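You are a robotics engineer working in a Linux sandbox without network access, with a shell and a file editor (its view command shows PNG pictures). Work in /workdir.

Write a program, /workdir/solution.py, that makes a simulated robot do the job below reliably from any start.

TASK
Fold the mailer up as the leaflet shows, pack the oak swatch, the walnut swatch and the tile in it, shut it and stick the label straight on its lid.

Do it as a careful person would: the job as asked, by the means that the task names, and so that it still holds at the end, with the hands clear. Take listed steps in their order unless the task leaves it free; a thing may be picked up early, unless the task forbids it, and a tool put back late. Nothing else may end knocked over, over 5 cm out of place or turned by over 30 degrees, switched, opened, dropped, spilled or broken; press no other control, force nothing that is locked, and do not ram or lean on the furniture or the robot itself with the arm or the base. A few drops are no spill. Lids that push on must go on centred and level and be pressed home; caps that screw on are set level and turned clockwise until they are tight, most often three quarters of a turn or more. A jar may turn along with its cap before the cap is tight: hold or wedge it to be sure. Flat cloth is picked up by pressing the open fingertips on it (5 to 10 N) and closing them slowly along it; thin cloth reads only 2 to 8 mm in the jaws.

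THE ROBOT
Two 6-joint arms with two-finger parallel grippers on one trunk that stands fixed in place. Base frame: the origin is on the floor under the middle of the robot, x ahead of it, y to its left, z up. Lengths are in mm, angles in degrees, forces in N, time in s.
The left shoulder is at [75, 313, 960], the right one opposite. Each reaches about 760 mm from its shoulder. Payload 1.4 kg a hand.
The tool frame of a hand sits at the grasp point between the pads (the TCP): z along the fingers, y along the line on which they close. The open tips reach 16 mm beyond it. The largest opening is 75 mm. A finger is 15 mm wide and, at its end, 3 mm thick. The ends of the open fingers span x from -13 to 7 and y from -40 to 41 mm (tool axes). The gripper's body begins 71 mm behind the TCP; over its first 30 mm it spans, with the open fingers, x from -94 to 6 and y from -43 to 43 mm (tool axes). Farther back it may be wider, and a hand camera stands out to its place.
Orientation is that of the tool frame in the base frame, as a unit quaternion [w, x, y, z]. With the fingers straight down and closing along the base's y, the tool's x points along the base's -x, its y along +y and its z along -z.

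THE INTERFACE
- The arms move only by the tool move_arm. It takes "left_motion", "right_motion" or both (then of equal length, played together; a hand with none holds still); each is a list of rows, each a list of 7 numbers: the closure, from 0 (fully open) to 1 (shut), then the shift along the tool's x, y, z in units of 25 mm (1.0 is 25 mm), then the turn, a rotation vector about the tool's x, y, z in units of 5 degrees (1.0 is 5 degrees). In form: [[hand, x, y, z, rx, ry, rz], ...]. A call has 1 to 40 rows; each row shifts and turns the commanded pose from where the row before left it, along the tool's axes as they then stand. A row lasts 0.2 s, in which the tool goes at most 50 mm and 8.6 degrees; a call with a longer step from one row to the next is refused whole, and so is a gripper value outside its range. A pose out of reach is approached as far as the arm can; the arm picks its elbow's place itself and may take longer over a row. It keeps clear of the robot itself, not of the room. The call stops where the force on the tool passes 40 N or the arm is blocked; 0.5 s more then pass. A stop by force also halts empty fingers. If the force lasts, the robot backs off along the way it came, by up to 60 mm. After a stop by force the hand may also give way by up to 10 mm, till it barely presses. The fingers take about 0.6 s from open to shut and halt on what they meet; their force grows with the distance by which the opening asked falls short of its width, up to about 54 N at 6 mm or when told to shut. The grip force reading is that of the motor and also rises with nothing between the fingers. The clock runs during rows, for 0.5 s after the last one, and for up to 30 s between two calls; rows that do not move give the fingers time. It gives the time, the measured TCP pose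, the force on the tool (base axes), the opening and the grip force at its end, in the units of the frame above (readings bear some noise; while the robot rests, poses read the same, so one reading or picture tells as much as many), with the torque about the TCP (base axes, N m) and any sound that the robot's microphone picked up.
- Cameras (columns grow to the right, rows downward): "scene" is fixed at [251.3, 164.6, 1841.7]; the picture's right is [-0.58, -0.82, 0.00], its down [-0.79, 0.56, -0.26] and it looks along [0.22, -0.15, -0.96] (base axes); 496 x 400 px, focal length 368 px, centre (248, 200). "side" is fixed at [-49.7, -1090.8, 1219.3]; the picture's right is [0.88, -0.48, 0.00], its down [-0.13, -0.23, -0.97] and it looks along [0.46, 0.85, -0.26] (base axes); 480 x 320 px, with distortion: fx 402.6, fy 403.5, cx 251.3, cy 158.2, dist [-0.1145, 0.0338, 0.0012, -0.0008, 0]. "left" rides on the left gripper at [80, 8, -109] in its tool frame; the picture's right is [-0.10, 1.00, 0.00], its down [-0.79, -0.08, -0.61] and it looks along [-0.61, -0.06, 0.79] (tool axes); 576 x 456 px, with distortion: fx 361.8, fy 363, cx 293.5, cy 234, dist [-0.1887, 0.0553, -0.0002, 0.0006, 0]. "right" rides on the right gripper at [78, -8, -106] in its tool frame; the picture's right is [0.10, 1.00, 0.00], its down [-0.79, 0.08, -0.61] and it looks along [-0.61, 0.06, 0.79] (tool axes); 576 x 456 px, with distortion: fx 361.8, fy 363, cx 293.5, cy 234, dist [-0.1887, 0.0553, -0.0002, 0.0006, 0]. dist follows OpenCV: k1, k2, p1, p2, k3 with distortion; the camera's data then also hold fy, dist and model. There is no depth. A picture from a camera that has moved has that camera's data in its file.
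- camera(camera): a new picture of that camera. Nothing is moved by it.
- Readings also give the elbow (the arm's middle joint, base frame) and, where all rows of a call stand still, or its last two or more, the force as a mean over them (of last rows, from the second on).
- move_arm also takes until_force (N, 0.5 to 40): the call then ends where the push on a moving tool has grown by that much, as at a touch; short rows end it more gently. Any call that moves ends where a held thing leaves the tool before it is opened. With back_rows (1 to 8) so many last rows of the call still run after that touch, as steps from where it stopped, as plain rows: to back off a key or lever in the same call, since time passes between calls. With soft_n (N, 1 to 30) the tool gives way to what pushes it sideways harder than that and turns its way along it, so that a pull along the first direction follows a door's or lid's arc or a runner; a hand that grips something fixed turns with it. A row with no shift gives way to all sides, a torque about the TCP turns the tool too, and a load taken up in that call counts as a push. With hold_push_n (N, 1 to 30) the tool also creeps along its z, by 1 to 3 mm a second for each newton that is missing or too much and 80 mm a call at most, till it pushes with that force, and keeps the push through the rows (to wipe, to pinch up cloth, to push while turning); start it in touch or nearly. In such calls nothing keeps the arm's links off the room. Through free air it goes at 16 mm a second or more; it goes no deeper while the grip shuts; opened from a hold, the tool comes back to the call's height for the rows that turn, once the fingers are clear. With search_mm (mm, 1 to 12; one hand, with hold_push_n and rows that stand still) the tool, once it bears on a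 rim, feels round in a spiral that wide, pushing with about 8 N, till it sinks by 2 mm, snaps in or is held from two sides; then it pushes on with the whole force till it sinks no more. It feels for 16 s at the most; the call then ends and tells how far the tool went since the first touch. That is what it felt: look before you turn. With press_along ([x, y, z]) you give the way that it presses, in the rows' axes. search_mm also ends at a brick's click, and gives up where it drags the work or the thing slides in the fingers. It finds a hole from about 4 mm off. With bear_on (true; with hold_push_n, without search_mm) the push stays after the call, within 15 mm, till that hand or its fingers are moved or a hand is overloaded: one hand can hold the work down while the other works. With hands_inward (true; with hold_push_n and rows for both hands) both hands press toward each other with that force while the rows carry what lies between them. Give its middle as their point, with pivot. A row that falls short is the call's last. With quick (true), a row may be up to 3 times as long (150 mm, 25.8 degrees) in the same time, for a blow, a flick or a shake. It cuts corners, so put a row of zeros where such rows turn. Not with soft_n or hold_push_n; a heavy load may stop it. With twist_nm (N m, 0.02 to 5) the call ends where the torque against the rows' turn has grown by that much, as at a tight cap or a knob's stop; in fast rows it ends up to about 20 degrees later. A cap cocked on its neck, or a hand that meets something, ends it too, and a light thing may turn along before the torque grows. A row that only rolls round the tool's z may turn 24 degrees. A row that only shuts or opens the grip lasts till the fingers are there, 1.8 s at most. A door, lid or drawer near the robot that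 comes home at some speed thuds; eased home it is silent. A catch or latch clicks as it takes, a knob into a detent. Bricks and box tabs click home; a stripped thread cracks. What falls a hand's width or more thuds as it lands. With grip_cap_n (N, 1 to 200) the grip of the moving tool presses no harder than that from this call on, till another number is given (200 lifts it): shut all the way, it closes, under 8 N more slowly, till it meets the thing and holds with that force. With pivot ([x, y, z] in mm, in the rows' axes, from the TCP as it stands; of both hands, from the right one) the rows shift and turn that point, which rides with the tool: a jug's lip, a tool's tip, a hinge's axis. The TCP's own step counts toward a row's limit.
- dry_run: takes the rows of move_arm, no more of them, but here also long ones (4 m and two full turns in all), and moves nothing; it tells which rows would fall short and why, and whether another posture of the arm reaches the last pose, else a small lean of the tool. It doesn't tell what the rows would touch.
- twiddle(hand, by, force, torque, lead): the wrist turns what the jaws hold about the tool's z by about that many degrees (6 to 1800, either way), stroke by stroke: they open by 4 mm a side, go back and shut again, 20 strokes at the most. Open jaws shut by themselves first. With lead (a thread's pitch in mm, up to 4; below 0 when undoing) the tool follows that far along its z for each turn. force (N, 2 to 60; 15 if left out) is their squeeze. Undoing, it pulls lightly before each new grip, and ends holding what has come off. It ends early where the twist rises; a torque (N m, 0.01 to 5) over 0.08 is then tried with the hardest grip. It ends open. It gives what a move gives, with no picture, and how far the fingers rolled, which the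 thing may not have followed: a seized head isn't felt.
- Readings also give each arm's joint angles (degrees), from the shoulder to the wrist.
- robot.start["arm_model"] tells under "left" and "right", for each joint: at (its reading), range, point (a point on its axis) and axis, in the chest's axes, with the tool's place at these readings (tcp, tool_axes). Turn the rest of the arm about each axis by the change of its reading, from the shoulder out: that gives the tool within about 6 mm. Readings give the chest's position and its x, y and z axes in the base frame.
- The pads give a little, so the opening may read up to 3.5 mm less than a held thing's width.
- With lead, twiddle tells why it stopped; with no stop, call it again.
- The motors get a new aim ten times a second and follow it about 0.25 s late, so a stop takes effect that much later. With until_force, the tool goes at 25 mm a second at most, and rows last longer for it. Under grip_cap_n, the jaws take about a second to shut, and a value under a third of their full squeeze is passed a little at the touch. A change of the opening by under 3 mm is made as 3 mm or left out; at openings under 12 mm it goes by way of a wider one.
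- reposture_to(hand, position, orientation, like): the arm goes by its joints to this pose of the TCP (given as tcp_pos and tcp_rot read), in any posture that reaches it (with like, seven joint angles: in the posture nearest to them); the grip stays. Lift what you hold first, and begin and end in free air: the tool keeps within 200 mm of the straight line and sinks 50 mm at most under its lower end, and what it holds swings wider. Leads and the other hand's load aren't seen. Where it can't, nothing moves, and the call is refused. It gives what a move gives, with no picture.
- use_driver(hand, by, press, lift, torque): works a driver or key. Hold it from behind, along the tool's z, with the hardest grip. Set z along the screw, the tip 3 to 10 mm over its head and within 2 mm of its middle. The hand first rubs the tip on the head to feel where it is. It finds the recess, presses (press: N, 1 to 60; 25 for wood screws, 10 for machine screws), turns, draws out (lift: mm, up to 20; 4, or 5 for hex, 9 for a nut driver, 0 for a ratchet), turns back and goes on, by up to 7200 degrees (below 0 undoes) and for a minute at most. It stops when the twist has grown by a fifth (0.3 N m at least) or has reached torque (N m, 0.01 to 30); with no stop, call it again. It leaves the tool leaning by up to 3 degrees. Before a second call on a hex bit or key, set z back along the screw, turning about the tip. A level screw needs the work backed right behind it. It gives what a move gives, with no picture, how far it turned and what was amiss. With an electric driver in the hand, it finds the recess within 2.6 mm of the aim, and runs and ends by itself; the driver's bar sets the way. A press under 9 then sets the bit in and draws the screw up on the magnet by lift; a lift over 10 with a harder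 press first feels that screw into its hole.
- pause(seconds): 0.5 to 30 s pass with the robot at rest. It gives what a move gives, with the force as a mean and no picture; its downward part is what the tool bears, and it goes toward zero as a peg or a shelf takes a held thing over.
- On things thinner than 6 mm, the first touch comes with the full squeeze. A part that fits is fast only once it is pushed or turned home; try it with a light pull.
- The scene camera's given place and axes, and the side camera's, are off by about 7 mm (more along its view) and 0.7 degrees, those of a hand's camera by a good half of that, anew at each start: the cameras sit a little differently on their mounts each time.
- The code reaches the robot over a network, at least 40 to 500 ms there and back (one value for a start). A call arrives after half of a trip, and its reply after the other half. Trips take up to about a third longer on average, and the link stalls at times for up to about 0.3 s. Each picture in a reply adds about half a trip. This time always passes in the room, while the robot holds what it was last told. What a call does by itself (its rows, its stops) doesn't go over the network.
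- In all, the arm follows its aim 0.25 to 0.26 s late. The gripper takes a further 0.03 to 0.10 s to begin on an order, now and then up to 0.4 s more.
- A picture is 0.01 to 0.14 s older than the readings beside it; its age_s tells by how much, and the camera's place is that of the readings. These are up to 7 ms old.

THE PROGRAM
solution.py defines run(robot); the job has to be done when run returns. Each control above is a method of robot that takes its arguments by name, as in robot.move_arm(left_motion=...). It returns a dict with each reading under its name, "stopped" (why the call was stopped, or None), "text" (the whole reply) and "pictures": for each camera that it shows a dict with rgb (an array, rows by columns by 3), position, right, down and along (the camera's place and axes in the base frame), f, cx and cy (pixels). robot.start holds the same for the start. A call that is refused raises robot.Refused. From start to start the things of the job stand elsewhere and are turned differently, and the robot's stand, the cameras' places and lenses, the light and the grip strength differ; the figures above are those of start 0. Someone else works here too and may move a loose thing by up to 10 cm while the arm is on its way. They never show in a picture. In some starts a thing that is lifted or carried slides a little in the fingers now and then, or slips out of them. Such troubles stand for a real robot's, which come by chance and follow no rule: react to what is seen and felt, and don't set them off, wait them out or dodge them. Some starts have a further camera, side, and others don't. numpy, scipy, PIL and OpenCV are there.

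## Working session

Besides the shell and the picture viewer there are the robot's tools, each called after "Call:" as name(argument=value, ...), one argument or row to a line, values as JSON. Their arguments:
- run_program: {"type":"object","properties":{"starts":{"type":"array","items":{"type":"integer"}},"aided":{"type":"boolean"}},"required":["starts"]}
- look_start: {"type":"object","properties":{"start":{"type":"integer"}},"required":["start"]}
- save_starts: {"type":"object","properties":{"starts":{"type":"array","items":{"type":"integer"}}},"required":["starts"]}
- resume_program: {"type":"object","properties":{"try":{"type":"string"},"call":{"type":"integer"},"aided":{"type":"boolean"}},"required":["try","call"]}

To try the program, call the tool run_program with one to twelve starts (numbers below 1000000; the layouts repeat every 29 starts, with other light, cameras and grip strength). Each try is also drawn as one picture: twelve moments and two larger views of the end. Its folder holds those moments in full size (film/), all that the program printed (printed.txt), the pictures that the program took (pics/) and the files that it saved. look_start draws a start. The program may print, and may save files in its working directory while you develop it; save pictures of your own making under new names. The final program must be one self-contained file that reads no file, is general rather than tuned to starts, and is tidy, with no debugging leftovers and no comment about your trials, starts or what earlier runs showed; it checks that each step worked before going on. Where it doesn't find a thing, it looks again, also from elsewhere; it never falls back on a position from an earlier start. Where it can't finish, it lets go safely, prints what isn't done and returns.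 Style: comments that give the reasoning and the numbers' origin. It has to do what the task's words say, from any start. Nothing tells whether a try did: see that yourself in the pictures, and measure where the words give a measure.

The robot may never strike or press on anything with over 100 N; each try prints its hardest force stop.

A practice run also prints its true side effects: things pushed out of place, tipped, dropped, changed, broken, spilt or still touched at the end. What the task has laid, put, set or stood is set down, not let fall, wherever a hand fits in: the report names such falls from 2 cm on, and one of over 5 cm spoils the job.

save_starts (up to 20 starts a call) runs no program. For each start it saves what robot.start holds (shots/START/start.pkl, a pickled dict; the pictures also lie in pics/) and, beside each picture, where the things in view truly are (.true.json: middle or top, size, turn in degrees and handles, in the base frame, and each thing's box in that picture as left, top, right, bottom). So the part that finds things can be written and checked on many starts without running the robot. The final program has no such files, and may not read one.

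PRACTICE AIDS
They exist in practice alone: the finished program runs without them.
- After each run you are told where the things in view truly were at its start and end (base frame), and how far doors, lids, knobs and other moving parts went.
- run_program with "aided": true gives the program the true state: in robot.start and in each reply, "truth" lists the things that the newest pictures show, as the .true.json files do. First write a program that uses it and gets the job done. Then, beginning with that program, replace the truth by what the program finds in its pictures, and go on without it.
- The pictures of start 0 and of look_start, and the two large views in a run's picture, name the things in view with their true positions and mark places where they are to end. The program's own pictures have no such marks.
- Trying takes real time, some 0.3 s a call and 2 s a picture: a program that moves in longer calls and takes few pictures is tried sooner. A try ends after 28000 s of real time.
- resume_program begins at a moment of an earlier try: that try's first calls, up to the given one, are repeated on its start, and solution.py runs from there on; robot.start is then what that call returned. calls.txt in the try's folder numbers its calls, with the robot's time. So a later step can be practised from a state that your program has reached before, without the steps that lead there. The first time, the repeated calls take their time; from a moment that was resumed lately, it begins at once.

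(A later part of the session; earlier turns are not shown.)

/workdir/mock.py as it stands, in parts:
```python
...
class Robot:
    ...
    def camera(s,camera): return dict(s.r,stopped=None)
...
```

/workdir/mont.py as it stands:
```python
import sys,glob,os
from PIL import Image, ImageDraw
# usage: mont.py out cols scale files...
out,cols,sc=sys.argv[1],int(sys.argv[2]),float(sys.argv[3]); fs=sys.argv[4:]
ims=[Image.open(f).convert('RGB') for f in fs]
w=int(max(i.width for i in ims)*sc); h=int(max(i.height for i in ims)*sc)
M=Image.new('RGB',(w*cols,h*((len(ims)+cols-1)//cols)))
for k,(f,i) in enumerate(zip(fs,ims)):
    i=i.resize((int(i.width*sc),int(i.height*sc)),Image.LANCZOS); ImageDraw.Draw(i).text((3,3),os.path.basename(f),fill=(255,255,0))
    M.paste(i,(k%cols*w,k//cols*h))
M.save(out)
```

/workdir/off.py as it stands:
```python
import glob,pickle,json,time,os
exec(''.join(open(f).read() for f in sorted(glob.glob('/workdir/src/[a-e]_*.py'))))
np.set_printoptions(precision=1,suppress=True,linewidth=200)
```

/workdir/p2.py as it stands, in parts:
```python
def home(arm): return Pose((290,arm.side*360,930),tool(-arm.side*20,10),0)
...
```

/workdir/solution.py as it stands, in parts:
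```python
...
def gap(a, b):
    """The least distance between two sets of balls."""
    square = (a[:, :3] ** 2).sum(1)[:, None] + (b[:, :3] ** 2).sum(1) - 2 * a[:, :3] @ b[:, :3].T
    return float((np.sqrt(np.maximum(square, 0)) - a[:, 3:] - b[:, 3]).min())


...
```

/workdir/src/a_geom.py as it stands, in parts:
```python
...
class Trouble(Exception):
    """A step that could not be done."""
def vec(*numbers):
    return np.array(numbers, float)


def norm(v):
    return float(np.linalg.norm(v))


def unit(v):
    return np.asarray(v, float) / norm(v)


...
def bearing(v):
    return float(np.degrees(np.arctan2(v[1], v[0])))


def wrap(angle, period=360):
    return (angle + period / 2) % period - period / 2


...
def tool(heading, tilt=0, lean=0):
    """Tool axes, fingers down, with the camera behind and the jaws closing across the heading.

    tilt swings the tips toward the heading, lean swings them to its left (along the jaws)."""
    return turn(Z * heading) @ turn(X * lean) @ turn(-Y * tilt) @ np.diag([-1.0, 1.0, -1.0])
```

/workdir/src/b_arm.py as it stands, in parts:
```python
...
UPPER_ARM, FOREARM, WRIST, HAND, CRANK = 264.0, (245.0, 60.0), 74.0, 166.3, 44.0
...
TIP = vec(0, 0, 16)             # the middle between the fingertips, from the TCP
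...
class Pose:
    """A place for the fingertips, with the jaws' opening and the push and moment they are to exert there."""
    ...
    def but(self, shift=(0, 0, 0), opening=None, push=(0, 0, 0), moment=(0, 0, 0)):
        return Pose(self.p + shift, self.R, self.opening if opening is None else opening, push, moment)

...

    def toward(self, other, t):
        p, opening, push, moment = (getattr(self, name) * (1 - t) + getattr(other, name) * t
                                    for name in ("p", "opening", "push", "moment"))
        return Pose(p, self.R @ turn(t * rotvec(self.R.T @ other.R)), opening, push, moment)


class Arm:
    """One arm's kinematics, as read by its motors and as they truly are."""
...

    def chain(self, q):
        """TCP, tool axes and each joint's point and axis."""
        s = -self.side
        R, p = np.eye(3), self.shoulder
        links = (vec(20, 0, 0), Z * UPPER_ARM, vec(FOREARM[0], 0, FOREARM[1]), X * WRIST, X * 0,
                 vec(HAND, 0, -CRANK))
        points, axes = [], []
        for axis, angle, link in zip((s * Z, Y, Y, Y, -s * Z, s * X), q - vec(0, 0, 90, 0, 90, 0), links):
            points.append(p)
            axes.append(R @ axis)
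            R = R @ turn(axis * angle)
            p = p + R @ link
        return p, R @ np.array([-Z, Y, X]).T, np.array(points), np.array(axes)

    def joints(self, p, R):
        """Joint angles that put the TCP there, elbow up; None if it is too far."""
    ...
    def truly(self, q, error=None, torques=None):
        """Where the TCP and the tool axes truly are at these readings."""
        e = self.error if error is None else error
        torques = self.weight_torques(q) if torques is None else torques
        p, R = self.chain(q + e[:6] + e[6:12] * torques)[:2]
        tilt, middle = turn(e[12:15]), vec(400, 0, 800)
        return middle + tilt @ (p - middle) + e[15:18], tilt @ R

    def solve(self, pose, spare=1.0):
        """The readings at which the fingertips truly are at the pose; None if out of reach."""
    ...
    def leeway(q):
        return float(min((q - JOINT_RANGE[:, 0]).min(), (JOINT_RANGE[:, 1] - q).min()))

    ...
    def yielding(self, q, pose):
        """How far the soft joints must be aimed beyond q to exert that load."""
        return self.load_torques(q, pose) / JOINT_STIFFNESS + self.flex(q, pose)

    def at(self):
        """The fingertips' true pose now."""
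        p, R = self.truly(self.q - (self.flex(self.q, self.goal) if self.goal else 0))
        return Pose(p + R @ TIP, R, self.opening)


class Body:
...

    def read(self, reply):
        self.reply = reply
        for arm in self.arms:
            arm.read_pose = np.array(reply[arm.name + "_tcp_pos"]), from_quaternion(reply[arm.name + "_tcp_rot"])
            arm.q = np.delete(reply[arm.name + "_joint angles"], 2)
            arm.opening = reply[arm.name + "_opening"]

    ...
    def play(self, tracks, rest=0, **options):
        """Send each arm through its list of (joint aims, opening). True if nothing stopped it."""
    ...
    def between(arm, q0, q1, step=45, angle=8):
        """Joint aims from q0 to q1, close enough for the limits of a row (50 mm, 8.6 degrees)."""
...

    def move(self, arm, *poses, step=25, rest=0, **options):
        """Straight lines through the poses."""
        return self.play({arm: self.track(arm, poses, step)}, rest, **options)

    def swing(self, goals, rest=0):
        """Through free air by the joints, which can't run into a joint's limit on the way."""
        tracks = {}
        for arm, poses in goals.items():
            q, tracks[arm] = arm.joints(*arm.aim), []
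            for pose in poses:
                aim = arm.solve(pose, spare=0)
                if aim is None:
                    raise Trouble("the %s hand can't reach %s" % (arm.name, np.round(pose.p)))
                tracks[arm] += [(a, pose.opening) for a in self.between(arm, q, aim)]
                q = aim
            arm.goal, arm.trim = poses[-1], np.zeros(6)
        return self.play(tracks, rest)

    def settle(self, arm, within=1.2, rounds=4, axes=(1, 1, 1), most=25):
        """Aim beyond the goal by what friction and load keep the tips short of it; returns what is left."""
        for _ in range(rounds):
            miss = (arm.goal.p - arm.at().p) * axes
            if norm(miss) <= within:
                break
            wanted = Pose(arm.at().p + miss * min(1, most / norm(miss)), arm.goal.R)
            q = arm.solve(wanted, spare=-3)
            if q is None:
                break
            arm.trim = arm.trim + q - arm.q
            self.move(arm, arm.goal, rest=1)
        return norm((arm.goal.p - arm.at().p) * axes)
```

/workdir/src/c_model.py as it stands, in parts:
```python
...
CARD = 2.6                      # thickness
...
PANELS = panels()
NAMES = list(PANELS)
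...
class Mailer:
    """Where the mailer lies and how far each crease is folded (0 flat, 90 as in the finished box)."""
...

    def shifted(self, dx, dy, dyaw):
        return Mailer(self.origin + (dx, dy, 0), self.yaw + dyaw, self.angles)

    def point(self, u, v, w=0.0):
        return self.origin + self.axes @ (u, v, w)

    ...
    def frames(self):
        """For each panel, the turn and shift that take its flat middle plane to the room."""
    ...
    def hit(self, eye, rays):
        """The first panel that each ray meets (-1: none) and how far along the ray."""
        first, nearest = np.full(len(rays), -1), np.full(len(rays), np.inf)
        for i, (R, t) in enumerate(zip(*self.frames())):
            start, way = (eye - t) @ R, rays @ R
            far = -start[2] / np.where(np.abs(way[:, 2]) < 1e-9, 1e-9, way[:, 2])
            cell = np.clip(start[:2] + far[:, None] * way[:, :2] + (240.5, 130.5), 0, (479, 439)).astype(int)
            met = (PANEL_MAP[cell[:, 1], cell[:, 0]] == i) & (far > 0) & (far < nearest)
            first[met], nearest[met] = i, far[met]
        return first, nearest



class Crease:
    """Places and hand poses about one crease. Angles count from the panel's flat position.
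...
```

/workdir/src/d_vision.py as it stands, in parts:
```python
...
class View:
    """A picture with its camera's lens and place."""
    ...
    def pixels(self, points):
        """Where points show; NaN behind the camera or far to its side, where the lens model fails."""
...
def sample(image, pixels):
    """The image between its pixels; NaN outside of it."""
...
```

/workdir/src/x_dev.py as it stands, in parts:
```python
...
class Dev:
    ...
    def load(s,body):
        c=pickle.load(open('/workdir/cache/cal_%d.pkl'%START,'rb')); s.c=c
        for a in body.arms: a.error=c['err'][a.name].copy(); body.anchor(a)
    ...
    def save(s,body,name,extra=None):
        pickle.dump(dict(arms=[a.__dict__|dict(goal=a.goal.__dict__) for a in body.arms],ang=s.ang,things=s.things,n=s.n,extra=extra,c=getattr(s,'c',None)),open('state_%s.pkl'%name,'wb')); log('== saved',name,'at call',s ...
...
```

Call:
run_program(
  starts=[0,14,22],
  aided=true,
)

```text
start 0: the program crashed; ended at 52 s after 33 calls; force stops 1, the hardest at 40 N; side effects: fs box right side is still touched; fs box left side is still touched; picture: runs/031_start0/film.png
truly, at the start (base frame, mm): mailer middle [438.0, -3.0, 741.0], turned -88.0 degrees; oak swatch middle [640.0, 194.0, 748.0], turned 129.0 degrees; mailer inside top [442.0, -2.0, 743.0], turned -88.0 degrees; walnut swatch middle [683.0, 360.0, 748.0], turned 10.0 degrees; tile middle [446.0, 298.0, 748.0], turned 61.0 degrees; label middle [642.0, -330.0, 815.0], turned -105.0 degrees; mailer front wall middle [350.0, -5.0, 741.0], turned to -0.0 degrees (shut 90.0, open 0.0); mailer right front ear middle [355.0, -120.0, 741.0], turned to -0.0 degrees (shut 90.0, open 0.0); mailer left front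 ear middle [348.0, 110.0, 741.0], turned to -0.0 degrees (shut 90.0, open 0.0); mailer right outer wall middle [442.0, -127.0, 741.0], turned to -0.0 degrees (shut 90.0, open 0.0); mailer right wall top middle [443.0, -162.0, 741.0], turned to 0.0 degrees (shut 90.0, open 0.0); mailer right inner wall middle [444.0, -197.0, 741.0], turned to 0.0 degrees (shut 90.0, open 0.0); mailer left outer wall middle [434.0, 122.0, 741.0], turned to -0.0 degrees (shut 90.0, open 0.0); mailer back wall middle [526.0, 0.0, 741.0], turned to -0.0 degrees (shut 90.0, open 0.0); mailer right back ear middle [528.0, -115.0, 741.0], turned to 0.0 degrees (shut 90.0, open 0.0); mailer left wall top middle [433.0, 157.0, 741.0], turned to 0.0 degrees (shut 90.0, open 0.0)
truly, at the end (base frame, mm): mailer middle [448.0, -3.0, 741.0], turned -99.0 degrees; oak swatch middle [640.0, 194.0, 748.0], turned 129.0 degrees; mailer inside top [452.0, -3.0, 743.0], turned -99.0 degrees; walnut swatch middle [683.0, 360.0, 748.0], turned 10.0 degrees; tile middle [446.0, 298.0, 748.0], turned 61.0 degrees; label middle [642.0, -330.0, 815.0], turned -105.0 degrees; mailer right outer wall middle [429.0, -126.0, 741.0], turned to -0.1 degrees (shut 90.0, open 0.0); mailer left outer wall middle [468.0, 121.0, 741.0], turned to -0.1 degrees (shut 90.0, open 0.0); mailer right wall top middle [423.0, -161.0, 741.0], turned to 0.7 degrees (shut 90.0, open 0.0); mailer left wall top middle [473.0, 155.0, 741.0], turned to 0.9 degrees (shut 90.0, open 0.0); mailer left back ear middle [552.0, 97.0, 742.0], turned to 0.2 degrees (shut 90.0, open 0.0); mailer right back ear middle [516.0, -130.0, 742.0], turned to 0.1 degrees (shut 90.0, open 0.0); mailer right inner wall middle [418.0, -194.0, 742.0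], turned to -0.0 degrees (shut 90.0, open 0.0); mailer left inner wall middle [478.0, 189.0, 742.0], turned to 0.0 degrees (shut 90.0, open 0.0); mailer right front ear middle [345.0, -103.0, 742.0], turned to 0.1 degrees (shut 90.0, open 0.0); mailer left front ear middle [380.0, 124.0, 742.0], turned to 0.1 degrees (shut 90.0, open 0.0)
truly, parts that move: mailer front wall turns from 90 (shut) to 0 (open) degrees: -0 at the start, -0 to -0 on the way, -0 at the end; mailer right front ear turns from 90 (shut) to 0 (open) degrees: -0 at the start, -0 to 0.1 on the way, 0.1 at the end; mailer left front ear turns from 90 (shut) to 0 (open) degrees: -0 at the start, -0 to 0.1 on the way, 0.1 at the end; mailer right outer wall turns from 90 (shut) to 0 (open) degrees: -0 at the start, -0.1 to -0 on the way, -0.1 at the end; mailer right wall top turns from 90 (shut) to 0 (open) degrees: 0 at the start, 0 to 0.7 on the way, 0.7 at the end; mailer right inner wall turns from 90 (shut) to 0 (open) degrees: 0 at the start, 0 to 0 on the way, -0 at the end; mailer left outer wall turns from 90 (shut) to 0 (open) degrees: -0 at the start, -0.1 to -0 on the way, -0.1 at the end; mailer back wall turns from 90 (shut) to 0 (open) degrees: -0 at the start, -0 to -0 on the way, -0 at the end
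Traceback (most recent call last):
  File "solution.py", line 870, in run
    lift_both(b,b.arms); N=look(robot,b)
    ~~~~~~~~~^^^^^^^^^^
  File "solution.py", line 857, in lift_both
    b.play({A:b.track(A,[A.goal.but(),A.goal.but(Z*10),A.goal.but(Z*90)],25) for A in arms})
              ~~~~~~~^^^^^^^^^^^^^^^^^^^^^^^^^^^^^^^^^^^^^^^^^^^^^^^^^^^^^^^
  File "solution.py", line 270, in track
    raise Trouble("the %s hand can't reach %s" % (arm.name, np.round(pose.p)))
<run_path>.Trouble: the left hand can't reach [504. 108. 797.]

start 14: the program ran to its end; ended at 85 s after 58 calls; force stops 1, the hardest at 40 N; side effects: none; picture: runs/031_start14/film.png
truly, at the start (base frame, mm): mailer middle [390.0, 67.0, 741.0], turned -92.0 degrees; oak swatch middle [427.0, 479.0, 748.0], turned 147.0 degrees; mailer inside top [394.0, 67.0, 743.0], turned -92.0 degrees; walnut swatch middle [499.0, 364.0, 748.0], turned -135.0 degrees; tile middle [622.0, 300.0, 748.0], turned 101.0 degrees; label middle [560.0, -291.0, 815.0], turned -89.0 degrees; mailer right front ear middle [298.0, -44.0, 741.0], turned to -0.0 degrees (shut 90.0, open 0.0); mailer front wall middle [302.0, 71.0, 741.0], turned to -0.0 degrees (shut 90.0, open 0.0); mailer right outer wall middle [385.0, -58.0, 741.0], turned to -0.0 degrees (shut 90.0, open 0.0); mailer right wall top middle [383.0, -93.0, 741.0], turned to 0.0 degrees (shut 90.0, open 0.0); mailer right inner wall middle [382.0, -127.0, 741.0], turned to 0.0 degrees (shut 90.0, open 0.0); mailer left front ear middle [308.0, 185.0, 741.0], turned to -0.0 degrees (shut 90.0, open 0.0); mailer right back ear middle [472.0, -52.0, 741.0], turned to 0.0 degrees (shut 90.0, open 0.0); mailer back wall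 middle [478.0, 63.0, 741.0], turned to -0.0 degrees (shut 90.0, open 0.0); mailer left outer wall middle [395.0, 192.0, 741.0], turned to -0.0 degrees (shut 90.0, open 0.0); mailer left wall top middle [397.0, 227.0, 741.0], turned to 0.0 degrees (shut 90.0, open 0.0)
truly, at the end (base frame, mm): mailer middle [424.0, 62.0, 742.0], turned -102.0 degrees; oak swatch middle [427.0, 479.0, 748.0], turned 147.0 degrees; mailer inside top [428.0, 61.0, 743.0], turned -102.0 degrees; walnut swatch middle [499.0, 364.0, 748.0], turned -135.0 degrees; tile middle [622.0, 300.0, 748.0], turned 101.0 degrees; label middle [560.0, -291.0, 815.0], turned -89.0 degrees; mailer left outer wall middle [449.0, 184.0, 742.0], turned to -0.0 degrees (shut 90.0, open 0.0); mailer left wall top middle [456.0, 218.0, 742.0], turned to 0.8 degrees (shut 90.0, open 0.0); mailer left back ear middle [532.0, 157.0, 742.0], turned to 0.2 degrees (shut 90.0, open 0.0); mailer left inner wall middle [463.0, 252.0, 742.0], turned to -0.0 degrees (shut 90.0, open 0.0); mailer right front ear middle [316.0, -34.0, 742.0], turned to 0.1 degrees (shut 90.0, open 0.0); mailer right outer wall middle [399.0, -61.0, 742.0], turned to 0.0 degrees (shut 90.0, open 0.0); mailer right wall top middle [392.0, -95.0, 742.0], turned to 1.0 degrees (shut 90.0, open 0.0); mailer left front ear middle [362.0, 192.0, 742.0], turned to 0.1 degrees (shut 90.0, open 0.0); mailer back wall middle [510.0, 44.0, 742.0], turned to 0.0 degrees (shut 90.0, open 0.0); mailer right inner wall middle [385.0, -128.0, 742.0], turned to -0.0 degrees (shut 90.0, open 0.0)
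truly, parts that move: mailer right front ear turns from 90 (shut) to 0 (open) degrees: -0 at the start, -0 to 0.1 on the way, 0.1 at the end; mailer front wall turns from 90 (shut) to 0 (open) degrees: -0 at the start, -0 to 0.1 on the way, 0.1 at the end; mailer right outer wall turns from 90 (shut) to 0 (open) degrees: -0 at the start, -0.1 to -0 on the way, 0 at the end; mailer right wall top turns from 90 (shut) to 0 (open) degrees: 0 at the start, 0 to 1.2 on the way, 1 at the end; mailer right inner wall turns from 90 (shut) to 0 (open) degrees: 0 at the start, 0 to 0 on the way, -0 at the end; mailer left front ear turns from 90 (shut) to 0 (open) degrees: -0 at the start, -0 to 0.1 on the way, 0.1 at the end; mailer right back ear turns from 90 (shut) to 0 (open) degrees: 0 at the start, 0 to 0.2 on the way, 0.2 at the end; mailer back wall turns from 90 (shut) to 0 (open) degrees: -0 at the start, -0 to -0 on the way, 0 at the end

start 22: the program ran to its end; ended at 82 s after 51 calls; force stops 1, the hardest at 40 N; side effects: none; picture: runs/031_start22/film.png
truly, at the start (base frame, mm): mailer middle [446.0, 17.0, 741.0], turned -92.0 degrees; oak swatch middle [395.0, 412.0, 748.0], turned 103.0 degrees; mailer inside top [450.0, 17.0, 743.0], turned -92.0 degrees; walnut swatch middle [376.0, 301.0, 748.0], turned 10.0 degrees; tile middle [484.0, 297.0, 748.0], turned 77.0 degrees; label middle [570.0, -349.0, 815.0], turned -77.0 degrees; mailer right front ear middle [356.0, -95.0, 741.0], turned to -0.0 degrees (shut 90.0, open 0.0); mailer front wall middle [359.0, 20.0, 741.0], turned to 0.0 degrees (shut 90.0, open 0.0); mailer right outer wall middle [442.0, -107.0, 741.0], turned to -0.0 degrees (shut 90.0, open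 0.0); mailer left front ear middle [364.0, 135.0, 741.0], turned to -0.0 degrees (shut 90.0, open 0.0); mailer right wall top middle [441.0, -142.0, 741.0], turned to 0.0 degrees (shut 90.0, open 0.0); mailer right inner wall middle [440.0, -177.0, 741.0], turned to 0.0 degrees (shut 90.0, open 0.0); mailer left inner wall middle [453.0, 211.0, 741.0], turned to 0.0 degrees (shut 90.0, open 0.0); mailer left wall top middle [452.0, 177.0, 741.0], turned to 0.0 degrees (shut 90.0, open 0.0); mailer left outer wall middle [451.0, 142.0, 741.0], turned to -0.0 degrees (shut 90.0, open 0.0); mailer right back ear middle [529.0, -100.0, 741.0], turned to 0.0 degrees (shut 90.0, open 0.0)
truly, at the end (base frame, mm): mailer middle [450.0, 30.0, 742.0], turned -98.0 degrees; oak swatch middle [395.0, 412.0, 748.0], turned 103.0 degrees; mailer inside top [454.0, 29.0, 743.0], turned -98.0 degrees; walnut swatch middle [376.0, 301.0, 748.0], turned 10.0 degrees; tile middle [484.0, 297.0, 748.0], turned 77.0 degrees; label middle [570.0, -349.0, 815.0], turned -77.0 degrees; mailer right outer wall middle [432.0, -94.0, 742.0], turned to -0.0 degrees (shut 90.0, open 0.0); mailer right wall top middle [427.0, -128.0, 742.0], turned to 0.9 degrees (shut 90.0, open 0.0); mailer left back ear middle [553.0, 131.0, 742.0], turned to 0.1 degrees (shut 90.0, open 0.0); mailer left outer wall middle [469.0, 154.0, 742.0], turned to 0.0 degrees (shut 90.0, open 0.0); mailer right inner wall middle [422.0, -162.0, 742.0], turned to -0.0 degrees (shut 90.0, open 0.0); mailer left wall top middle [474.0, 188.0, 742.0], turned to 0.7 degrees (shut 90.0, open 0.0); mailer right front ear middle [348.0, -71.0, 742.0], turned to 0.2 degrees (shut 90.0, open 0.0); mailer left inner wall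 middle [479.0, 222.0, 742.0], turned to -0.0 degrees (shut 90.0, open 0.0); mailer right back ear middle [519.0, -96.0, 742.0], turned to 0.1 degrees (shut 90.0, open 0.0); mailer back wall middle [538.0, 17.0, 742.0], turned to 0.0 degrees (shut 90.0, open 0.0)
truly, parts that move: mailer right front ear turns from 90 (shut) to 0 (open) degrees: -0 at the start, -0 to 0.2 on the way, 0.2 at the end; mailer front wall turns from 90 (shut) to 0 (open) degrees: 0 at the start, 0 to 0 on the way, 0 at the end; mailer right outer wall turns from 90 (shut) to 0 (open) degrees: -0 at the start, -0.1 to -0 on the way, -0 at the end; mailer left front ear turns from 90 (shut) to 0 (open) degrees: -0 at the start, -0 to 0.1 on the way, 0.1 at the end; mailer right wall top turns from 90 (shut) to 0 (open) degrees: 0 at the start, 0 to 1.2 on the way, 0.9 at the end; mailer right inner wall turns from 90 (shut) to 0 (open) degrees: 0 at the start, 0 to 0 on the way, -0 at the end; mailer left inner wall turns from 90 (shut) to 0 (open) degrees: 0 at the start, 0 to 0 on the way, -0 at the end; mailer left wall top turns from 90 (shut) to 0 (open) degrees: 0 at the start, 0 to 1.3 on the way, 0.7 at the end
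```

```bash
cd /workdir && tail -n 20 runs/031*/log.txt
```

```text
==> runs/031_start0/log.txt <==
12 16 10 0 hands 14.7 [ 1.7 -2.9 -0.4] blank 13.0 [ 2.3 -1.5  0. ]
12 4 10 0 hands -12.1 [0.5 1.1 0.2] blank -11.0 [ 1.6 -1.8  0. ]
!! #24 stopped stopped in row 11 (left hand): the force on the tool passed its limit at 40 N (the readings are from after the stop); the commanded pose is now the measured one
25 8 10 0 hands -1.6 [-12.1  -4.1  -1.8] blank 4.0 [-0.1  0.4  0. ]

==> runs/031_start14/log.txt <==
12 16 10 0 hands 17.0 [-0.6 -2.6  0.1] blank 15.0 [-0.5 -0.8  0. ]
12 4 10 0 hands -14.0 [-5.7  1.2  0.1] blank -11.0 [ 2.5 -0.8  0. ]
!! #27 stopped stopped in row 6 (left hand): the force on the tool passed its limit at 40 N (the readings are from after the stop); the commanded pose is now the measured one
25 8 10 0 hands -1.2 [-5.7 -4.8  0.6] blank 3.0 [-3.1  0.1  0. ]
20 8 0 50 hands -18.8 [-1.5  2.2  0. ] blank -18.0 [ 1.5 -1.3  0. ]
!! #46 left hand out of reach, approached as far as the arm can row 8 (row 8: the arm would meet the robot's body; short by 5.0 mm and 3.0 degrees)
!! #46 stopped stopped in row 9 (left hand): the arm was blocked (hand on something outside); the commanded pose is now the measured one
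20 8 25 50 hands 11.8 [ 8.4 -0.4  2.9] blank 9.0 [6.5 0.  0. ]
6 8 10 0 hands -23.3 [-0.1  3.2 -4.4] blank -8.0 [26.5 -6.1  0. ]

==> runs/031_start22/log.txt <==
12 16 10 0 hands 18.5 [-2.9 -0.3  0.2] blank 16.0 [-1.6  2.5  0. ]
12 4 10 0 hands -13.0 [-4.9  2.8 -0.9] blank -10.0 [-2.5  0.6  0. ]
!! #21 stopped stopped in row 5 (left hand): the force on the tool passed its limit at 40 N (the readings are from after the stop); the commanded pose is now the measured one
25 8 10 0 hands -3.3 [-4.1 -3.2 -1.1] blank 1.0 [-1.  -0.6  0. ]
20 8 0 50 hands -19.9 [ 2.3  1.9 -0.5] blank -19.0 [3.5 2.4 0. ]
20 8 25 50 hands 21.5 [-0.3  1.4  0.7] blank 18.0 [2.6 4.2 0. ]
6 8 10 0 hands -15.7 [6.9 0.4 0.3] blank -12.0 [2.9 1.8 0. ]
```

```bash
cd /workdir && cat > t.py <<'E'
from off import *
from PIL import Image
out=[]
for n,cam in((0,'side'),(17,'scene'),(15,'scene'),(17,'side'),(23,'side'),(24,'scene')):
    s=pickle.load(open('shots/%d/start.pkl'%n,'rb')); V=View(s['pictures'][cam]); im=cv2.resize((255*(V.rgb/255.)**.6).astype(np.uint8),None,fx=1.3,fy=1.3,interpolation=cv2.INTER_CUBIC)
    x0,x1,y1,z0,z1=-130,150,400,770,835
    C=np.array([[x,y,z] for x in(x0,x1) for y in(-y1,y1) for z in(z0,z1)],float)
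    for i in range(8):
        for j in range(i):
            if bin(i^j).count('1')==1:
                P=V.pixels(np.linspace(C[i],C[j],40))
                for p in P:
                    if np.isfinite(p).all(): cv2.circle(im,tuple(int(v) for v in p*1.3),1,(255,0,0),-1)
    Image.fromarray(im).save('v/m%d.png'%len(out)); out.append('v/m%d.png'%len(out)); print(s['chest position'])
os.system('python3 mont.py v/a.png 3 1 '+' '.join(out))
E
python3 t.py; sed -n 44,48p runs/031_start14/calls.txt | cut -c1-300
```

```text
[0.0, -0.1, 959.9]
[-0.0, 0.2, 960.0]
[-0.0, -0.0, 960.0]
[-0.0, 0.2, 960.0]
[0.1, 0.0, 959.8]
[-0.2, -0.1, 960.1]
44 63.8 s move_arm
45 65.8 s move_arm
46 68.5 s move_arm
47 70.9 s move_arm
48 71.0 s camera
```

View /workdir/v/a.png

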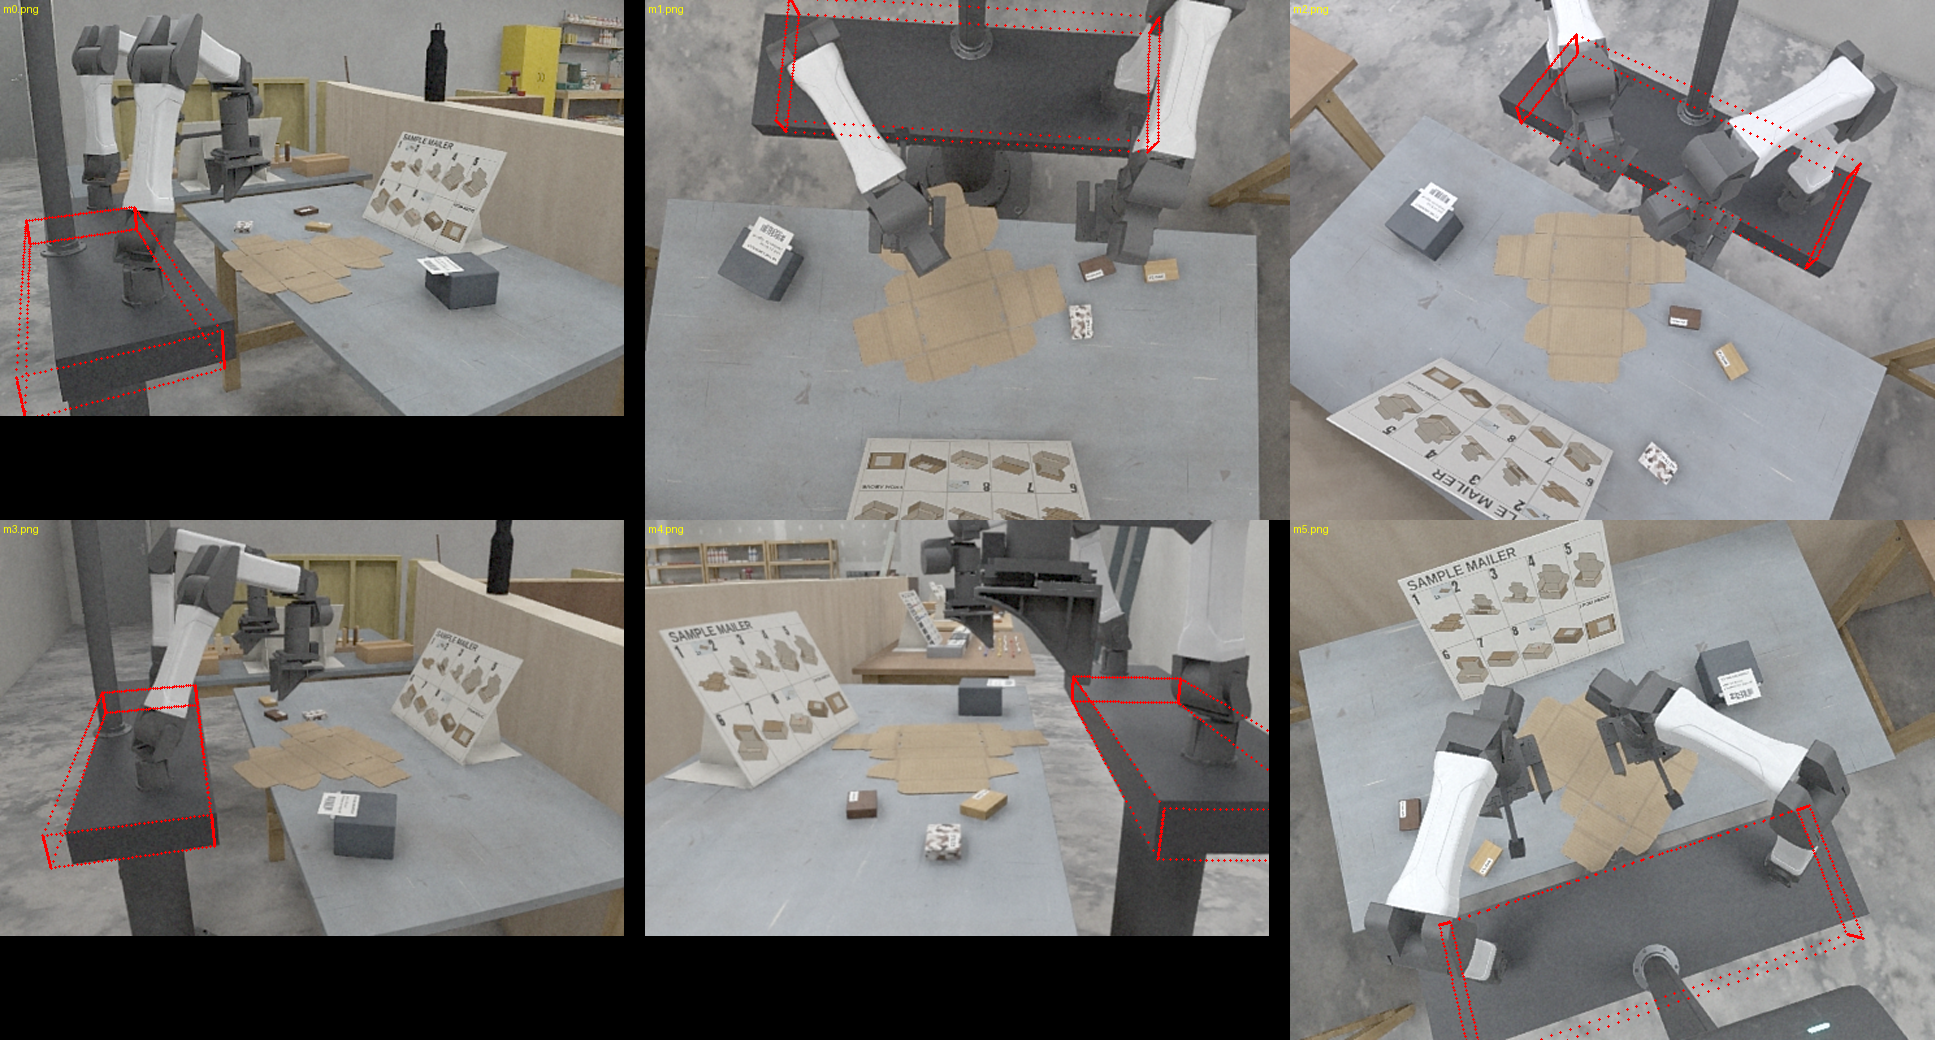

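```bash
cd /workdir && cat > t.py <<'E'
from off import *
A=Arm('left')
for n in range(29):
    th={}
    for f in glob.glob('shots/%d/pics/000_*.true.json'%n):
        for x in json.load(open(f))['things']: th.setdefault(x['name'],x)
    for k in('oak swatch','walnut swatch','tile'):
        c=vec(*th[k]['centre']); y=th[k]['yaw']; best=None
        for h in(y,y+180):
          for skew in(0,-10,10,-20,20):
            for lean in (0,-10,10,-20,20):
              for t in(25,30,20,35,40,45,10):
                P=Pose(c,tool(h+skew,t,lean),70)
                if all(A.solve(p,2) is not None for p in(P,P.but(Z*25))):
                    cost=abs(skew)+abs(lean)*1.5+abs(t-25)/5
                    if best is None or cost<best[0]: best=(cost,skew,lean,t)
        if best is None or best[0]>2: print(n,k,c,'rel',round(wrap(y-bearing(c-A.shoulder),180)),'r',round(norm((c-A.shoulder)[:2])),best)
E
python3 t.py
```

```text
2 tile [629. 421. 748.] rel -64 r 582 (4.0, 0, 0, 45)
5 tile [644. 392. 748.] rel -75 r 591 (16.0, 0, 10, 30)
8 tile [631. 408. 748.] rel -82 r 581 (23.0, 20, 0, 40)
13 tile [711. 278. 748.] rel -41 r 651 (14.0, 10, 0, 45)
14 tile [622. 300. 748.] rel -79 r 562 (12.0, 10, 0, 35)
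15 tile [675. 314. 748.] rel 81 r 615 (30.0, 0, -20, 25)
18 tile [630. 418. 748.] rel 85 r 582 (24.0, -20, 0, 45)
19 tile [693. 138. 748.] rel -53 r 653 (24.0, 20, 0, 45)
```

```bash
cd /workdir && python3 - <<'E'
import re
s=open('src/b_arm.py').read()
i=s.index('    def move(self, arm'); 
s=s[:i]+'''    def move(self, arm, *poses, step=25, rest=0, **options):
        """Straight lines through the poses."""
        return self.play({arm: self.track(arm, poses, step)}, rest, **options)

    def move_both(self, goals, step=25, rest=0):
        """Straight lines for each arm, in step with each other."""
        tracks = {arm: self.track(arm, poses, step) for arm, poses in goals.items()}
        count = max(map(len, tracks.values()))
        return self.play({arm: [track[i * len(track) // count] for i in range(count)]
                          for arm, track in tracks.items()}, rest)

    def swing(self, arm, *poses, rest=0):
        """Through free air by the joints, which can't run into a joint's limit on the way."""
        q, track = arm.joints(*arm.aim), []
        for pose in poses:
            aim = arm.solve(pose, spare=0)
            if aim is None:
                raise Trouble("the %s hand can't reach %s" % (arm.name, np.round(pose.p)))
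            track += [(a, pose.opening) for a in self.between(arm, q, aim)]
            q = aim
        arm.goal, arm.trim = poses[-1], np.zeros(6)
        return self.play({arm: track}, rest)

    def settle(self, *arms, within=1.2, rounds=4, ignoring=(0, 0, 0), most=25):
        """Aim beyond the goal by what friction and load keep the tips short of it; returns what is left.

        ignoring is a direction in which the tips bear on something."""
        def miss(arm):
            way = arm.goal.p - arm.at().p
            return way - np.multiply(ignoring, way @ ignoring)

        for _ in range(rounds):
            short = {arm: miss(arm) for arm in arms if norm(miss(arm)) > within}
            for arm, way in short.items():
                here = arm.at()
                wanted = arm.solve(Pose(here.p + way * min(1, most / norm(way)), arm.goal.R), spare=-3)
                now = arm.solve(here, spare=-3)
                if wanted is not None and now is not None:
                    arm.trim = arm.trim + wanted - now
            if not short or not self.move_both({arm: [arm.goal] for arm in short}, rest=1):
                break
        return max(norm(miss(arm)) for arm in arms)
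'''
open('src/b_arm.py','w').write(s)
E
cat > src/e_shape.py <<'E'

# ---------------------------------------------------------------- room for the hands

# A finger's sections from its tip up, measured in side views: tool z, its back in x, its thickness.
FINGER = ((16, -8, 3), (3, -18, 6), (-10, -28, 9), (-19, -37, 13), (-28, -47, 19), (-37, -66, 26),
          (-45, -94, 33), (-58, -94, 33))
# The hand as balls (x, y, z, radius) in tool axes: the shut fingers; the body, wrist and camera.
FINGER_BALLS = np.array([(x, side * (y + 1e-6), z, 0) for z, back, thick in FINGER for side in (-1, 1)
                         for x in np.linspace(back, 7, 2 + int((7 - back) / 12))
                         for y in np.linspace(0, thick, 2 + int(thick / 12))])
BODY_BALLS = np.array([(x, y, -72, 12) for x in np.linspace(-84, -4, 6) for y in np.linspace(-42, 42, 6)]
                      + [(-CRANK, 0, z, 31) for z in range(-95, -200, -20)] + [(-80, y, -92, 14) for y in (-16, 16)]
                      + [(x, 0, -120, 5) for x in range(-10, 80, 10)] + [(90, y, -117, 19) for y in (-8, 8)], float)
SAMPLE = vec(70, 45, 16)


def finger_points(opening):
    """Points on both fingers, from the middle between their tips, in tool axes."""
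    return FINGER_BALLS[:, :3] - TIP + np.outer(np.sign(FINGER_BALLS[:, 1]), Y) * max(opening, 0) / 2


def arm_balls(arm, q, opening):
    """Fingers, hand, wrist and forearm as balls in the room."""
    read, _, points, axes = arm.chain(q)
    p, R = arm.truly(q)
    points = points + p - read
    motor = [[*(points[4] + arm.side * axes[4] * d), 38] for d in (0, 20, 40, 58)]
    links = [[*(points[3] + (other - points[3]) * t), 40]
             for other, steps in ((points[4], (.5,)), (points[2], (0, .15, .3, .45, .6, .8, 1))) for t in steps]
    return np.vstack([np.c_[p + (finger_points(opening) + TIP) @ R.T, FINGER_BALLS[:, 3]],
                      np.c_[p + BODY_BALLS[:, :3] @ R.T, BODY_BALLS[:, 3]], motor, links])


def ball_gap(a, b):
    """The least distance between two sets of balls."""
    square = (a[:, :3] ** 2).sum(1)[:, None] + (b[:, :3] ** 2).sum(1) - 2 * a[:, :3] @ b[:, :3].T
    return float((np.sqrt(np.maximum(square, 0)) - a[:, 3:] - b[:, 3]).min())


class Box:
    def __init__(self, centre, size, axes=np.eye(3)):
        self.centre, self.half, self.axes = np.array(centre, float), np.array(size, float) / 2, axes

    @property
    def yaw(self):
        return bearing(self.axes[:, 0])

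    def distance(self, points):
        """From the box's surface; below zero inside."""
        beyond = np.abs((points - self.centre) @ self.axes) - self.half
        return np.linalg.norm(np.maximum(beyond, 0), axis=-1) + np.minimum(beyond.max(-1), 0)

    def gap(self, balls):
        return float((self.distance(balls[:, :3]) - balls[:, 3]).min())


# The beam that the arms stand on, 20 mm larger all round: the robot keeps clear of it by its own readings.
BEAM = Box((30, 0, 803), (280, 920, 104))


def panel_boxes(mailer):
    boxes = {}
    for name, R, t in zip(NAMES, *mailer.frames()):
        outline = np.array(PANELS[name][3], float)
        low, high = outline.min(0) + (0, 14 * ("wing" in name)), outline.max(0)     # a wing is cut back at its root
        boxes[name] = Box(t + R @ (*(low + high) / 2, 0), (*(high - low), CARD), R)
    return boxes


class Room:
    """What the hands have to keep clear of, and ways round it."""

    def __init__(self, body):
        self.body = body
        self.table = None       # a Box
        self.things = {}        # name: Box of the feeder, the leaflet and the samples
        self.mailer = None

    @property
    def top(self):
        return self.table.centre[2] + self.table.half[2]

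    @property
    def edge(self):
        return self.table.centre[0] - self.table.half[0]

    def obstacles(self, mailer=None):
        mailer = mailer or self.mailer
        return {"table": self.table} | self.things | (panel_boxes(mailer) if mailer else {})

    def other_balls(self, arm, pose=None):
        """The other arm as it stands, or as it would at the pose."""
        other = self.body.other(arm)
        q = other.solve(pose, spare=-3) if pose else other.q
        return arm_balls(other, q, (pose or other).opening)

    @staticmethod
    def clearance(arm, q, opening, boxes, other, touching=()):
        """The arm's least distance from anything; its fingers may touch what touching names."""
        balls = arm_balls(arm, q, opening)
        gaps = [BEAM.gap(balls[:-6]) + 15, ball_gap(balls, other) - 5]
        gaps += [box.gap(balls[len(FINGER_BALLS) * (name in touching):]) for name, box in boxes.items()]
        return min(gaps)

    def margin(self, arm, poses, touching=(), beside=None, boxes=None):
        """The least clearance over the poses; a degree of a joint's leeway counts as 4 mm."""
        boxes, other, least = boxes or self.obstacles(), self.other_balls(arm, beside), np.inf
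        for pose in poses:
            q = arm.solve(pose, spare=0)
            if q is None:
                return -np.inf
            aim = q + arm.yielding(q, pose)
            least = min(least, 4 * arm.leeway(q), 4 * arm.leeway(aim),
                        self.clearance(arm, q, pose.opening, boxes, other, touching))
            if pose.push.any():
                least = min(least, self.clearance(arm, aim, pose.opening, {}, other))
        return least

    def way_clearance(self, arm, poses, boxes, other, enough):
        """The least clearance on a swing through the poses, leaving out its very ends."""
        q, way = arm.q, []
        for pose in poses:
            aim = arm.solve(pose)
            if aim is None:
                return -np.inf
            way += [(a, pose.opening) for a in self.body.between(arm, q, aim, step=22, angle=10)]
            q = aim
        least = np.inf
        for q, opening in way[:-1]:
            least = min(least, self.clearance(arm, q, max(opening, arm.opening), boxes, other))
            if least < enough:
                break
        return least

    def travel(self, arm, pose, without=()):
        """Swing through free air to the pose, by the first way that is well clear or else the clearest."""
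        boxes = {name: box for name, box in self.obstacles().items() if name not in without}
        other, here = self.other_balls(arm), arm.at().but(opening=arm.goal.opening)

        def raised(end, height):
            """Above that end of the way; drawn in toward the shoulder where it would be out of reach."""
            inward = unit((arm.shoulder - end.p) * (1, 1, 0))
            for drawn in (0, 20, 40, 70):
                over = end.but(Z * max(height - end.p[2], 0) + inward * drawn)
                if arm.solve(over) is not None:
                    break
            return over

        ways = [[pose]]
        for height in self.top + vec(70, 120, 170, 230):
            ways += [[raised(here, height), raised(pose, height), pose]]
        rest = arm.home().but(opening=pose.opening)
        for height in self.top + vec(120, 200):
            ways += [[raised(here, height), rest, raised(pose, height), pose]]
        best, chosen = 3, None
        for way in ways:
            clearance = self.way_clearance(arm, way, boxes, other, best)
            if clearance > best + 2 * bool(chosen):
                best, chosen = clearance, way
            if best >= 22:
                break
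        if not chosen:
            raise Trouble("no free way for the %s hand" % arm.name)
        if not self.body.swing(arm, *chosen, rest=1):
            raise Trouble("the %s hand met something on its way" % arm.name)
E
python3 - <<'E'
s=open('/workdir/src/b_arm.py').read()
s=s.replace('''    def chain(self, q):''','''    def home(self):
        """Out of the other arm's and the scene camera's way."""
        return Pose((290, self.side * 360, 930), tool(-self.side * 20, 10))

    def outward(self, p):
        """The heading from the shoulder to p, and how far that is."""
        return bearing(p - self.shoulder), norm((p - self.shoulder)[:2])

    def chain(self, q):''')
s=s.replace('''    def read(self, reply):''','''    def other(self, arm):
        return self.right if arm is self.left else self.left

    def read(self, reply):''')
s=s.replace('''    def shifted''','''    def shifted''')
open('/workdir/src/b_arm.py','w').write(s)
s=open('/workdir/src/c_model.py').read()
s=s.replace('''    def point(self, u, v, w=0.0):''','''    def toward(self, other, t):
        return Mailer(self.origin + (other.origin - self.origin) * t, self.yaw + (other.yaw - self.yaw) * t,
                      self.angles)

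    def point(self, u, v, w=0.0):''')
s=s.replace('''        return first, nearest



class''','''        return first, nearest


class''')
open('/workdir/src/c_model.py','w').write(s)
E
python3 - <<'E'
import pickle
for n in (0,14,22,29):
    c=pickle.load(open('/workdir/cache/cal_%d.pkl'%n,'rb')); print(n,c['true'],c['mine'])
E
python3 - <<'E'
import json,glob
names=set()
for f in glob.glob('/workdir/shots/*/pics/*.true.json'):
    for x in json.load(open(f))['things']: names.add(x['name'])
print(names)
E
```

```text
0 (array([438.,  -3., 740.]), -88.0) (array([445.02351875,  -9.08870597, 744.07812295]), -88.59187129876565)
14 (array([390.,  67., 740.]), -92.0) (array([379.01546635,  64.63508565, 742.60023988]), -92.66439648303043)
22 (array([446.,  17., 740.]), -92.0) (array([437.44425276,  11.62311745, 743.10042311]), -92.3252433574151)
29 (array([438.,  -3., 740.]), -88.0) (array([445.21373079,  -8.61890048, 746.69228931]), -88.5759482544062)
{'mailer right back ear', 'mailer right inner wall', 'mailer left outer wall', 'oak swatch', 'mailer lid', 'mailer left lid wing', 'mailer left front ear', 'mailer front wall', 'label', 'tile', 'mailer left wall top', 'label feeder', 'mailer left back ear', 'mailer left inner wall', 'mailer right outer wall', 'mailer right wall top', 'walnut swatch', 'mailer inside', 'mailer back wall', 'mailer right lid wing', 'mailer tuck flap', 'mailer right front ear', 'mailer'}
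```

```bash
cd /workdir && python3 - <<'E'
import json,glob
for n in range(29):
    th={}
    for f in glob.glob('shots/%d/pics/000_*.true.json'%n):
        for x in json.load(open(f))['things']: th.setdefault(x['name'],x)
    if 'label feeder' in th: print(n,th['label feeder'],th['label']['centre'],th['label']['yaw'])
E
cat > t.py <<'E'
from off import *
from PIL import Image
out=[]
for n in (0,14,22,24):
    s=pickle.load(open('shots/%d/start.pkl'%n,'rb')); V=View(s['pictures']['scene'])
    x,y=np.mgrid[1100:100:-2,800:-800:-2]
    im=np.nan_to_num(sample(V.rgb.astype(np.float32),V.pixels(np.stack([x,y,0*x+740],-1)))); im=(255*(im/255)**.7).astype(np.uint8)
    for g in range(200,1100,100): im[(1100-g)//2,::6]=(255,0,0)
    for g in range(-700,800,100): im[::6,(800-g)//2]=(255,0,0) if g else (0,255,0)
    Image.fromarray(im).save('v/m%d.png'%len(out)); out.append('v/m%d.png'%len(out))
os.system('python3 mont.py v/a.png 2 1 '+' '.join(out))
E
python3 t.py
```

```text
2 {'name': 'label feeder', 'centre': [348.0, -301.0, 777.0], 'size': [120.0, 118.0, 75.0], 'yaw': -69.0, 'tilt': 0, 'foot_top_z': [740.0, 815.0], 'box': [304, 104, 340, 138]} [303.0, -319.0, 815.0] -69.0
4 {'name': 'label feeder', 'centre': [349.0, -335.0, 777.0], 'size': [120.0, 118.0, 75.0], 'yaw': -86.0, 'tilt': 0, 'foot_top_z': [740.0, 815.0], 'box': [256, 147, 289, 173]} [301.0, -338.0, 815.0] -86.0
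6 {'name': 'label feeder', 'centre': [506.0, -442.0, 777.0], 'size': [120.0, 118.0, 75.0], 'yaw': -99.0, 'tilt': 0, 'foot_top_z': [740.0, 815.0], 'box': [245, 134, 280, 158]} [459.0, -435.0, 815.0] -99.0
11 {'name': 'label feeder', 'centre': [520.0, -336.0, 777.0], 'size': [120.0, 118.0, 75.0], 'yaw': -110.0, 'tilt': 0, 'foot_top_z': [740.0, 815.0], 'box': [174, 125, 221, 156]} [475.0, -320.0, 815.0] -110.0
12 {'name': 'label feeder', 'centre': [458.0, -363.0, 777.0], 'size': [120.0, 118.0, 75.0], 'yaw': -112.0, 'tilt': 0, 'foot_top_z': [740.0, 815.0], 'box': [263, 215, 316, 266]} [414.0, -345.0, 815.0] -112.0
23 {'name': 'label feeder', 'centre': [378.0, -382.0, 777.0], 'size': [120.0, 118.0, 75.0], 'yaw': -90.0, 'tilt': 0, 'foot_top_z': [740.0, 815.0], 'box': [241, 122, 277, 151]} [330.0, -382.0, 815.0] -90.0
25 {'name': 'label feeder', 'centre': [424.0, -331.0, 777.0], 'size': [120.0, 118.0, 75.0], 'yaw': -120.0, 'tilt': 0, 'foot_top_z': [740.0, 815.0], 'box': [139, 121, 173, 155]} [382.0, -307.0, 815.0] -120.0
```

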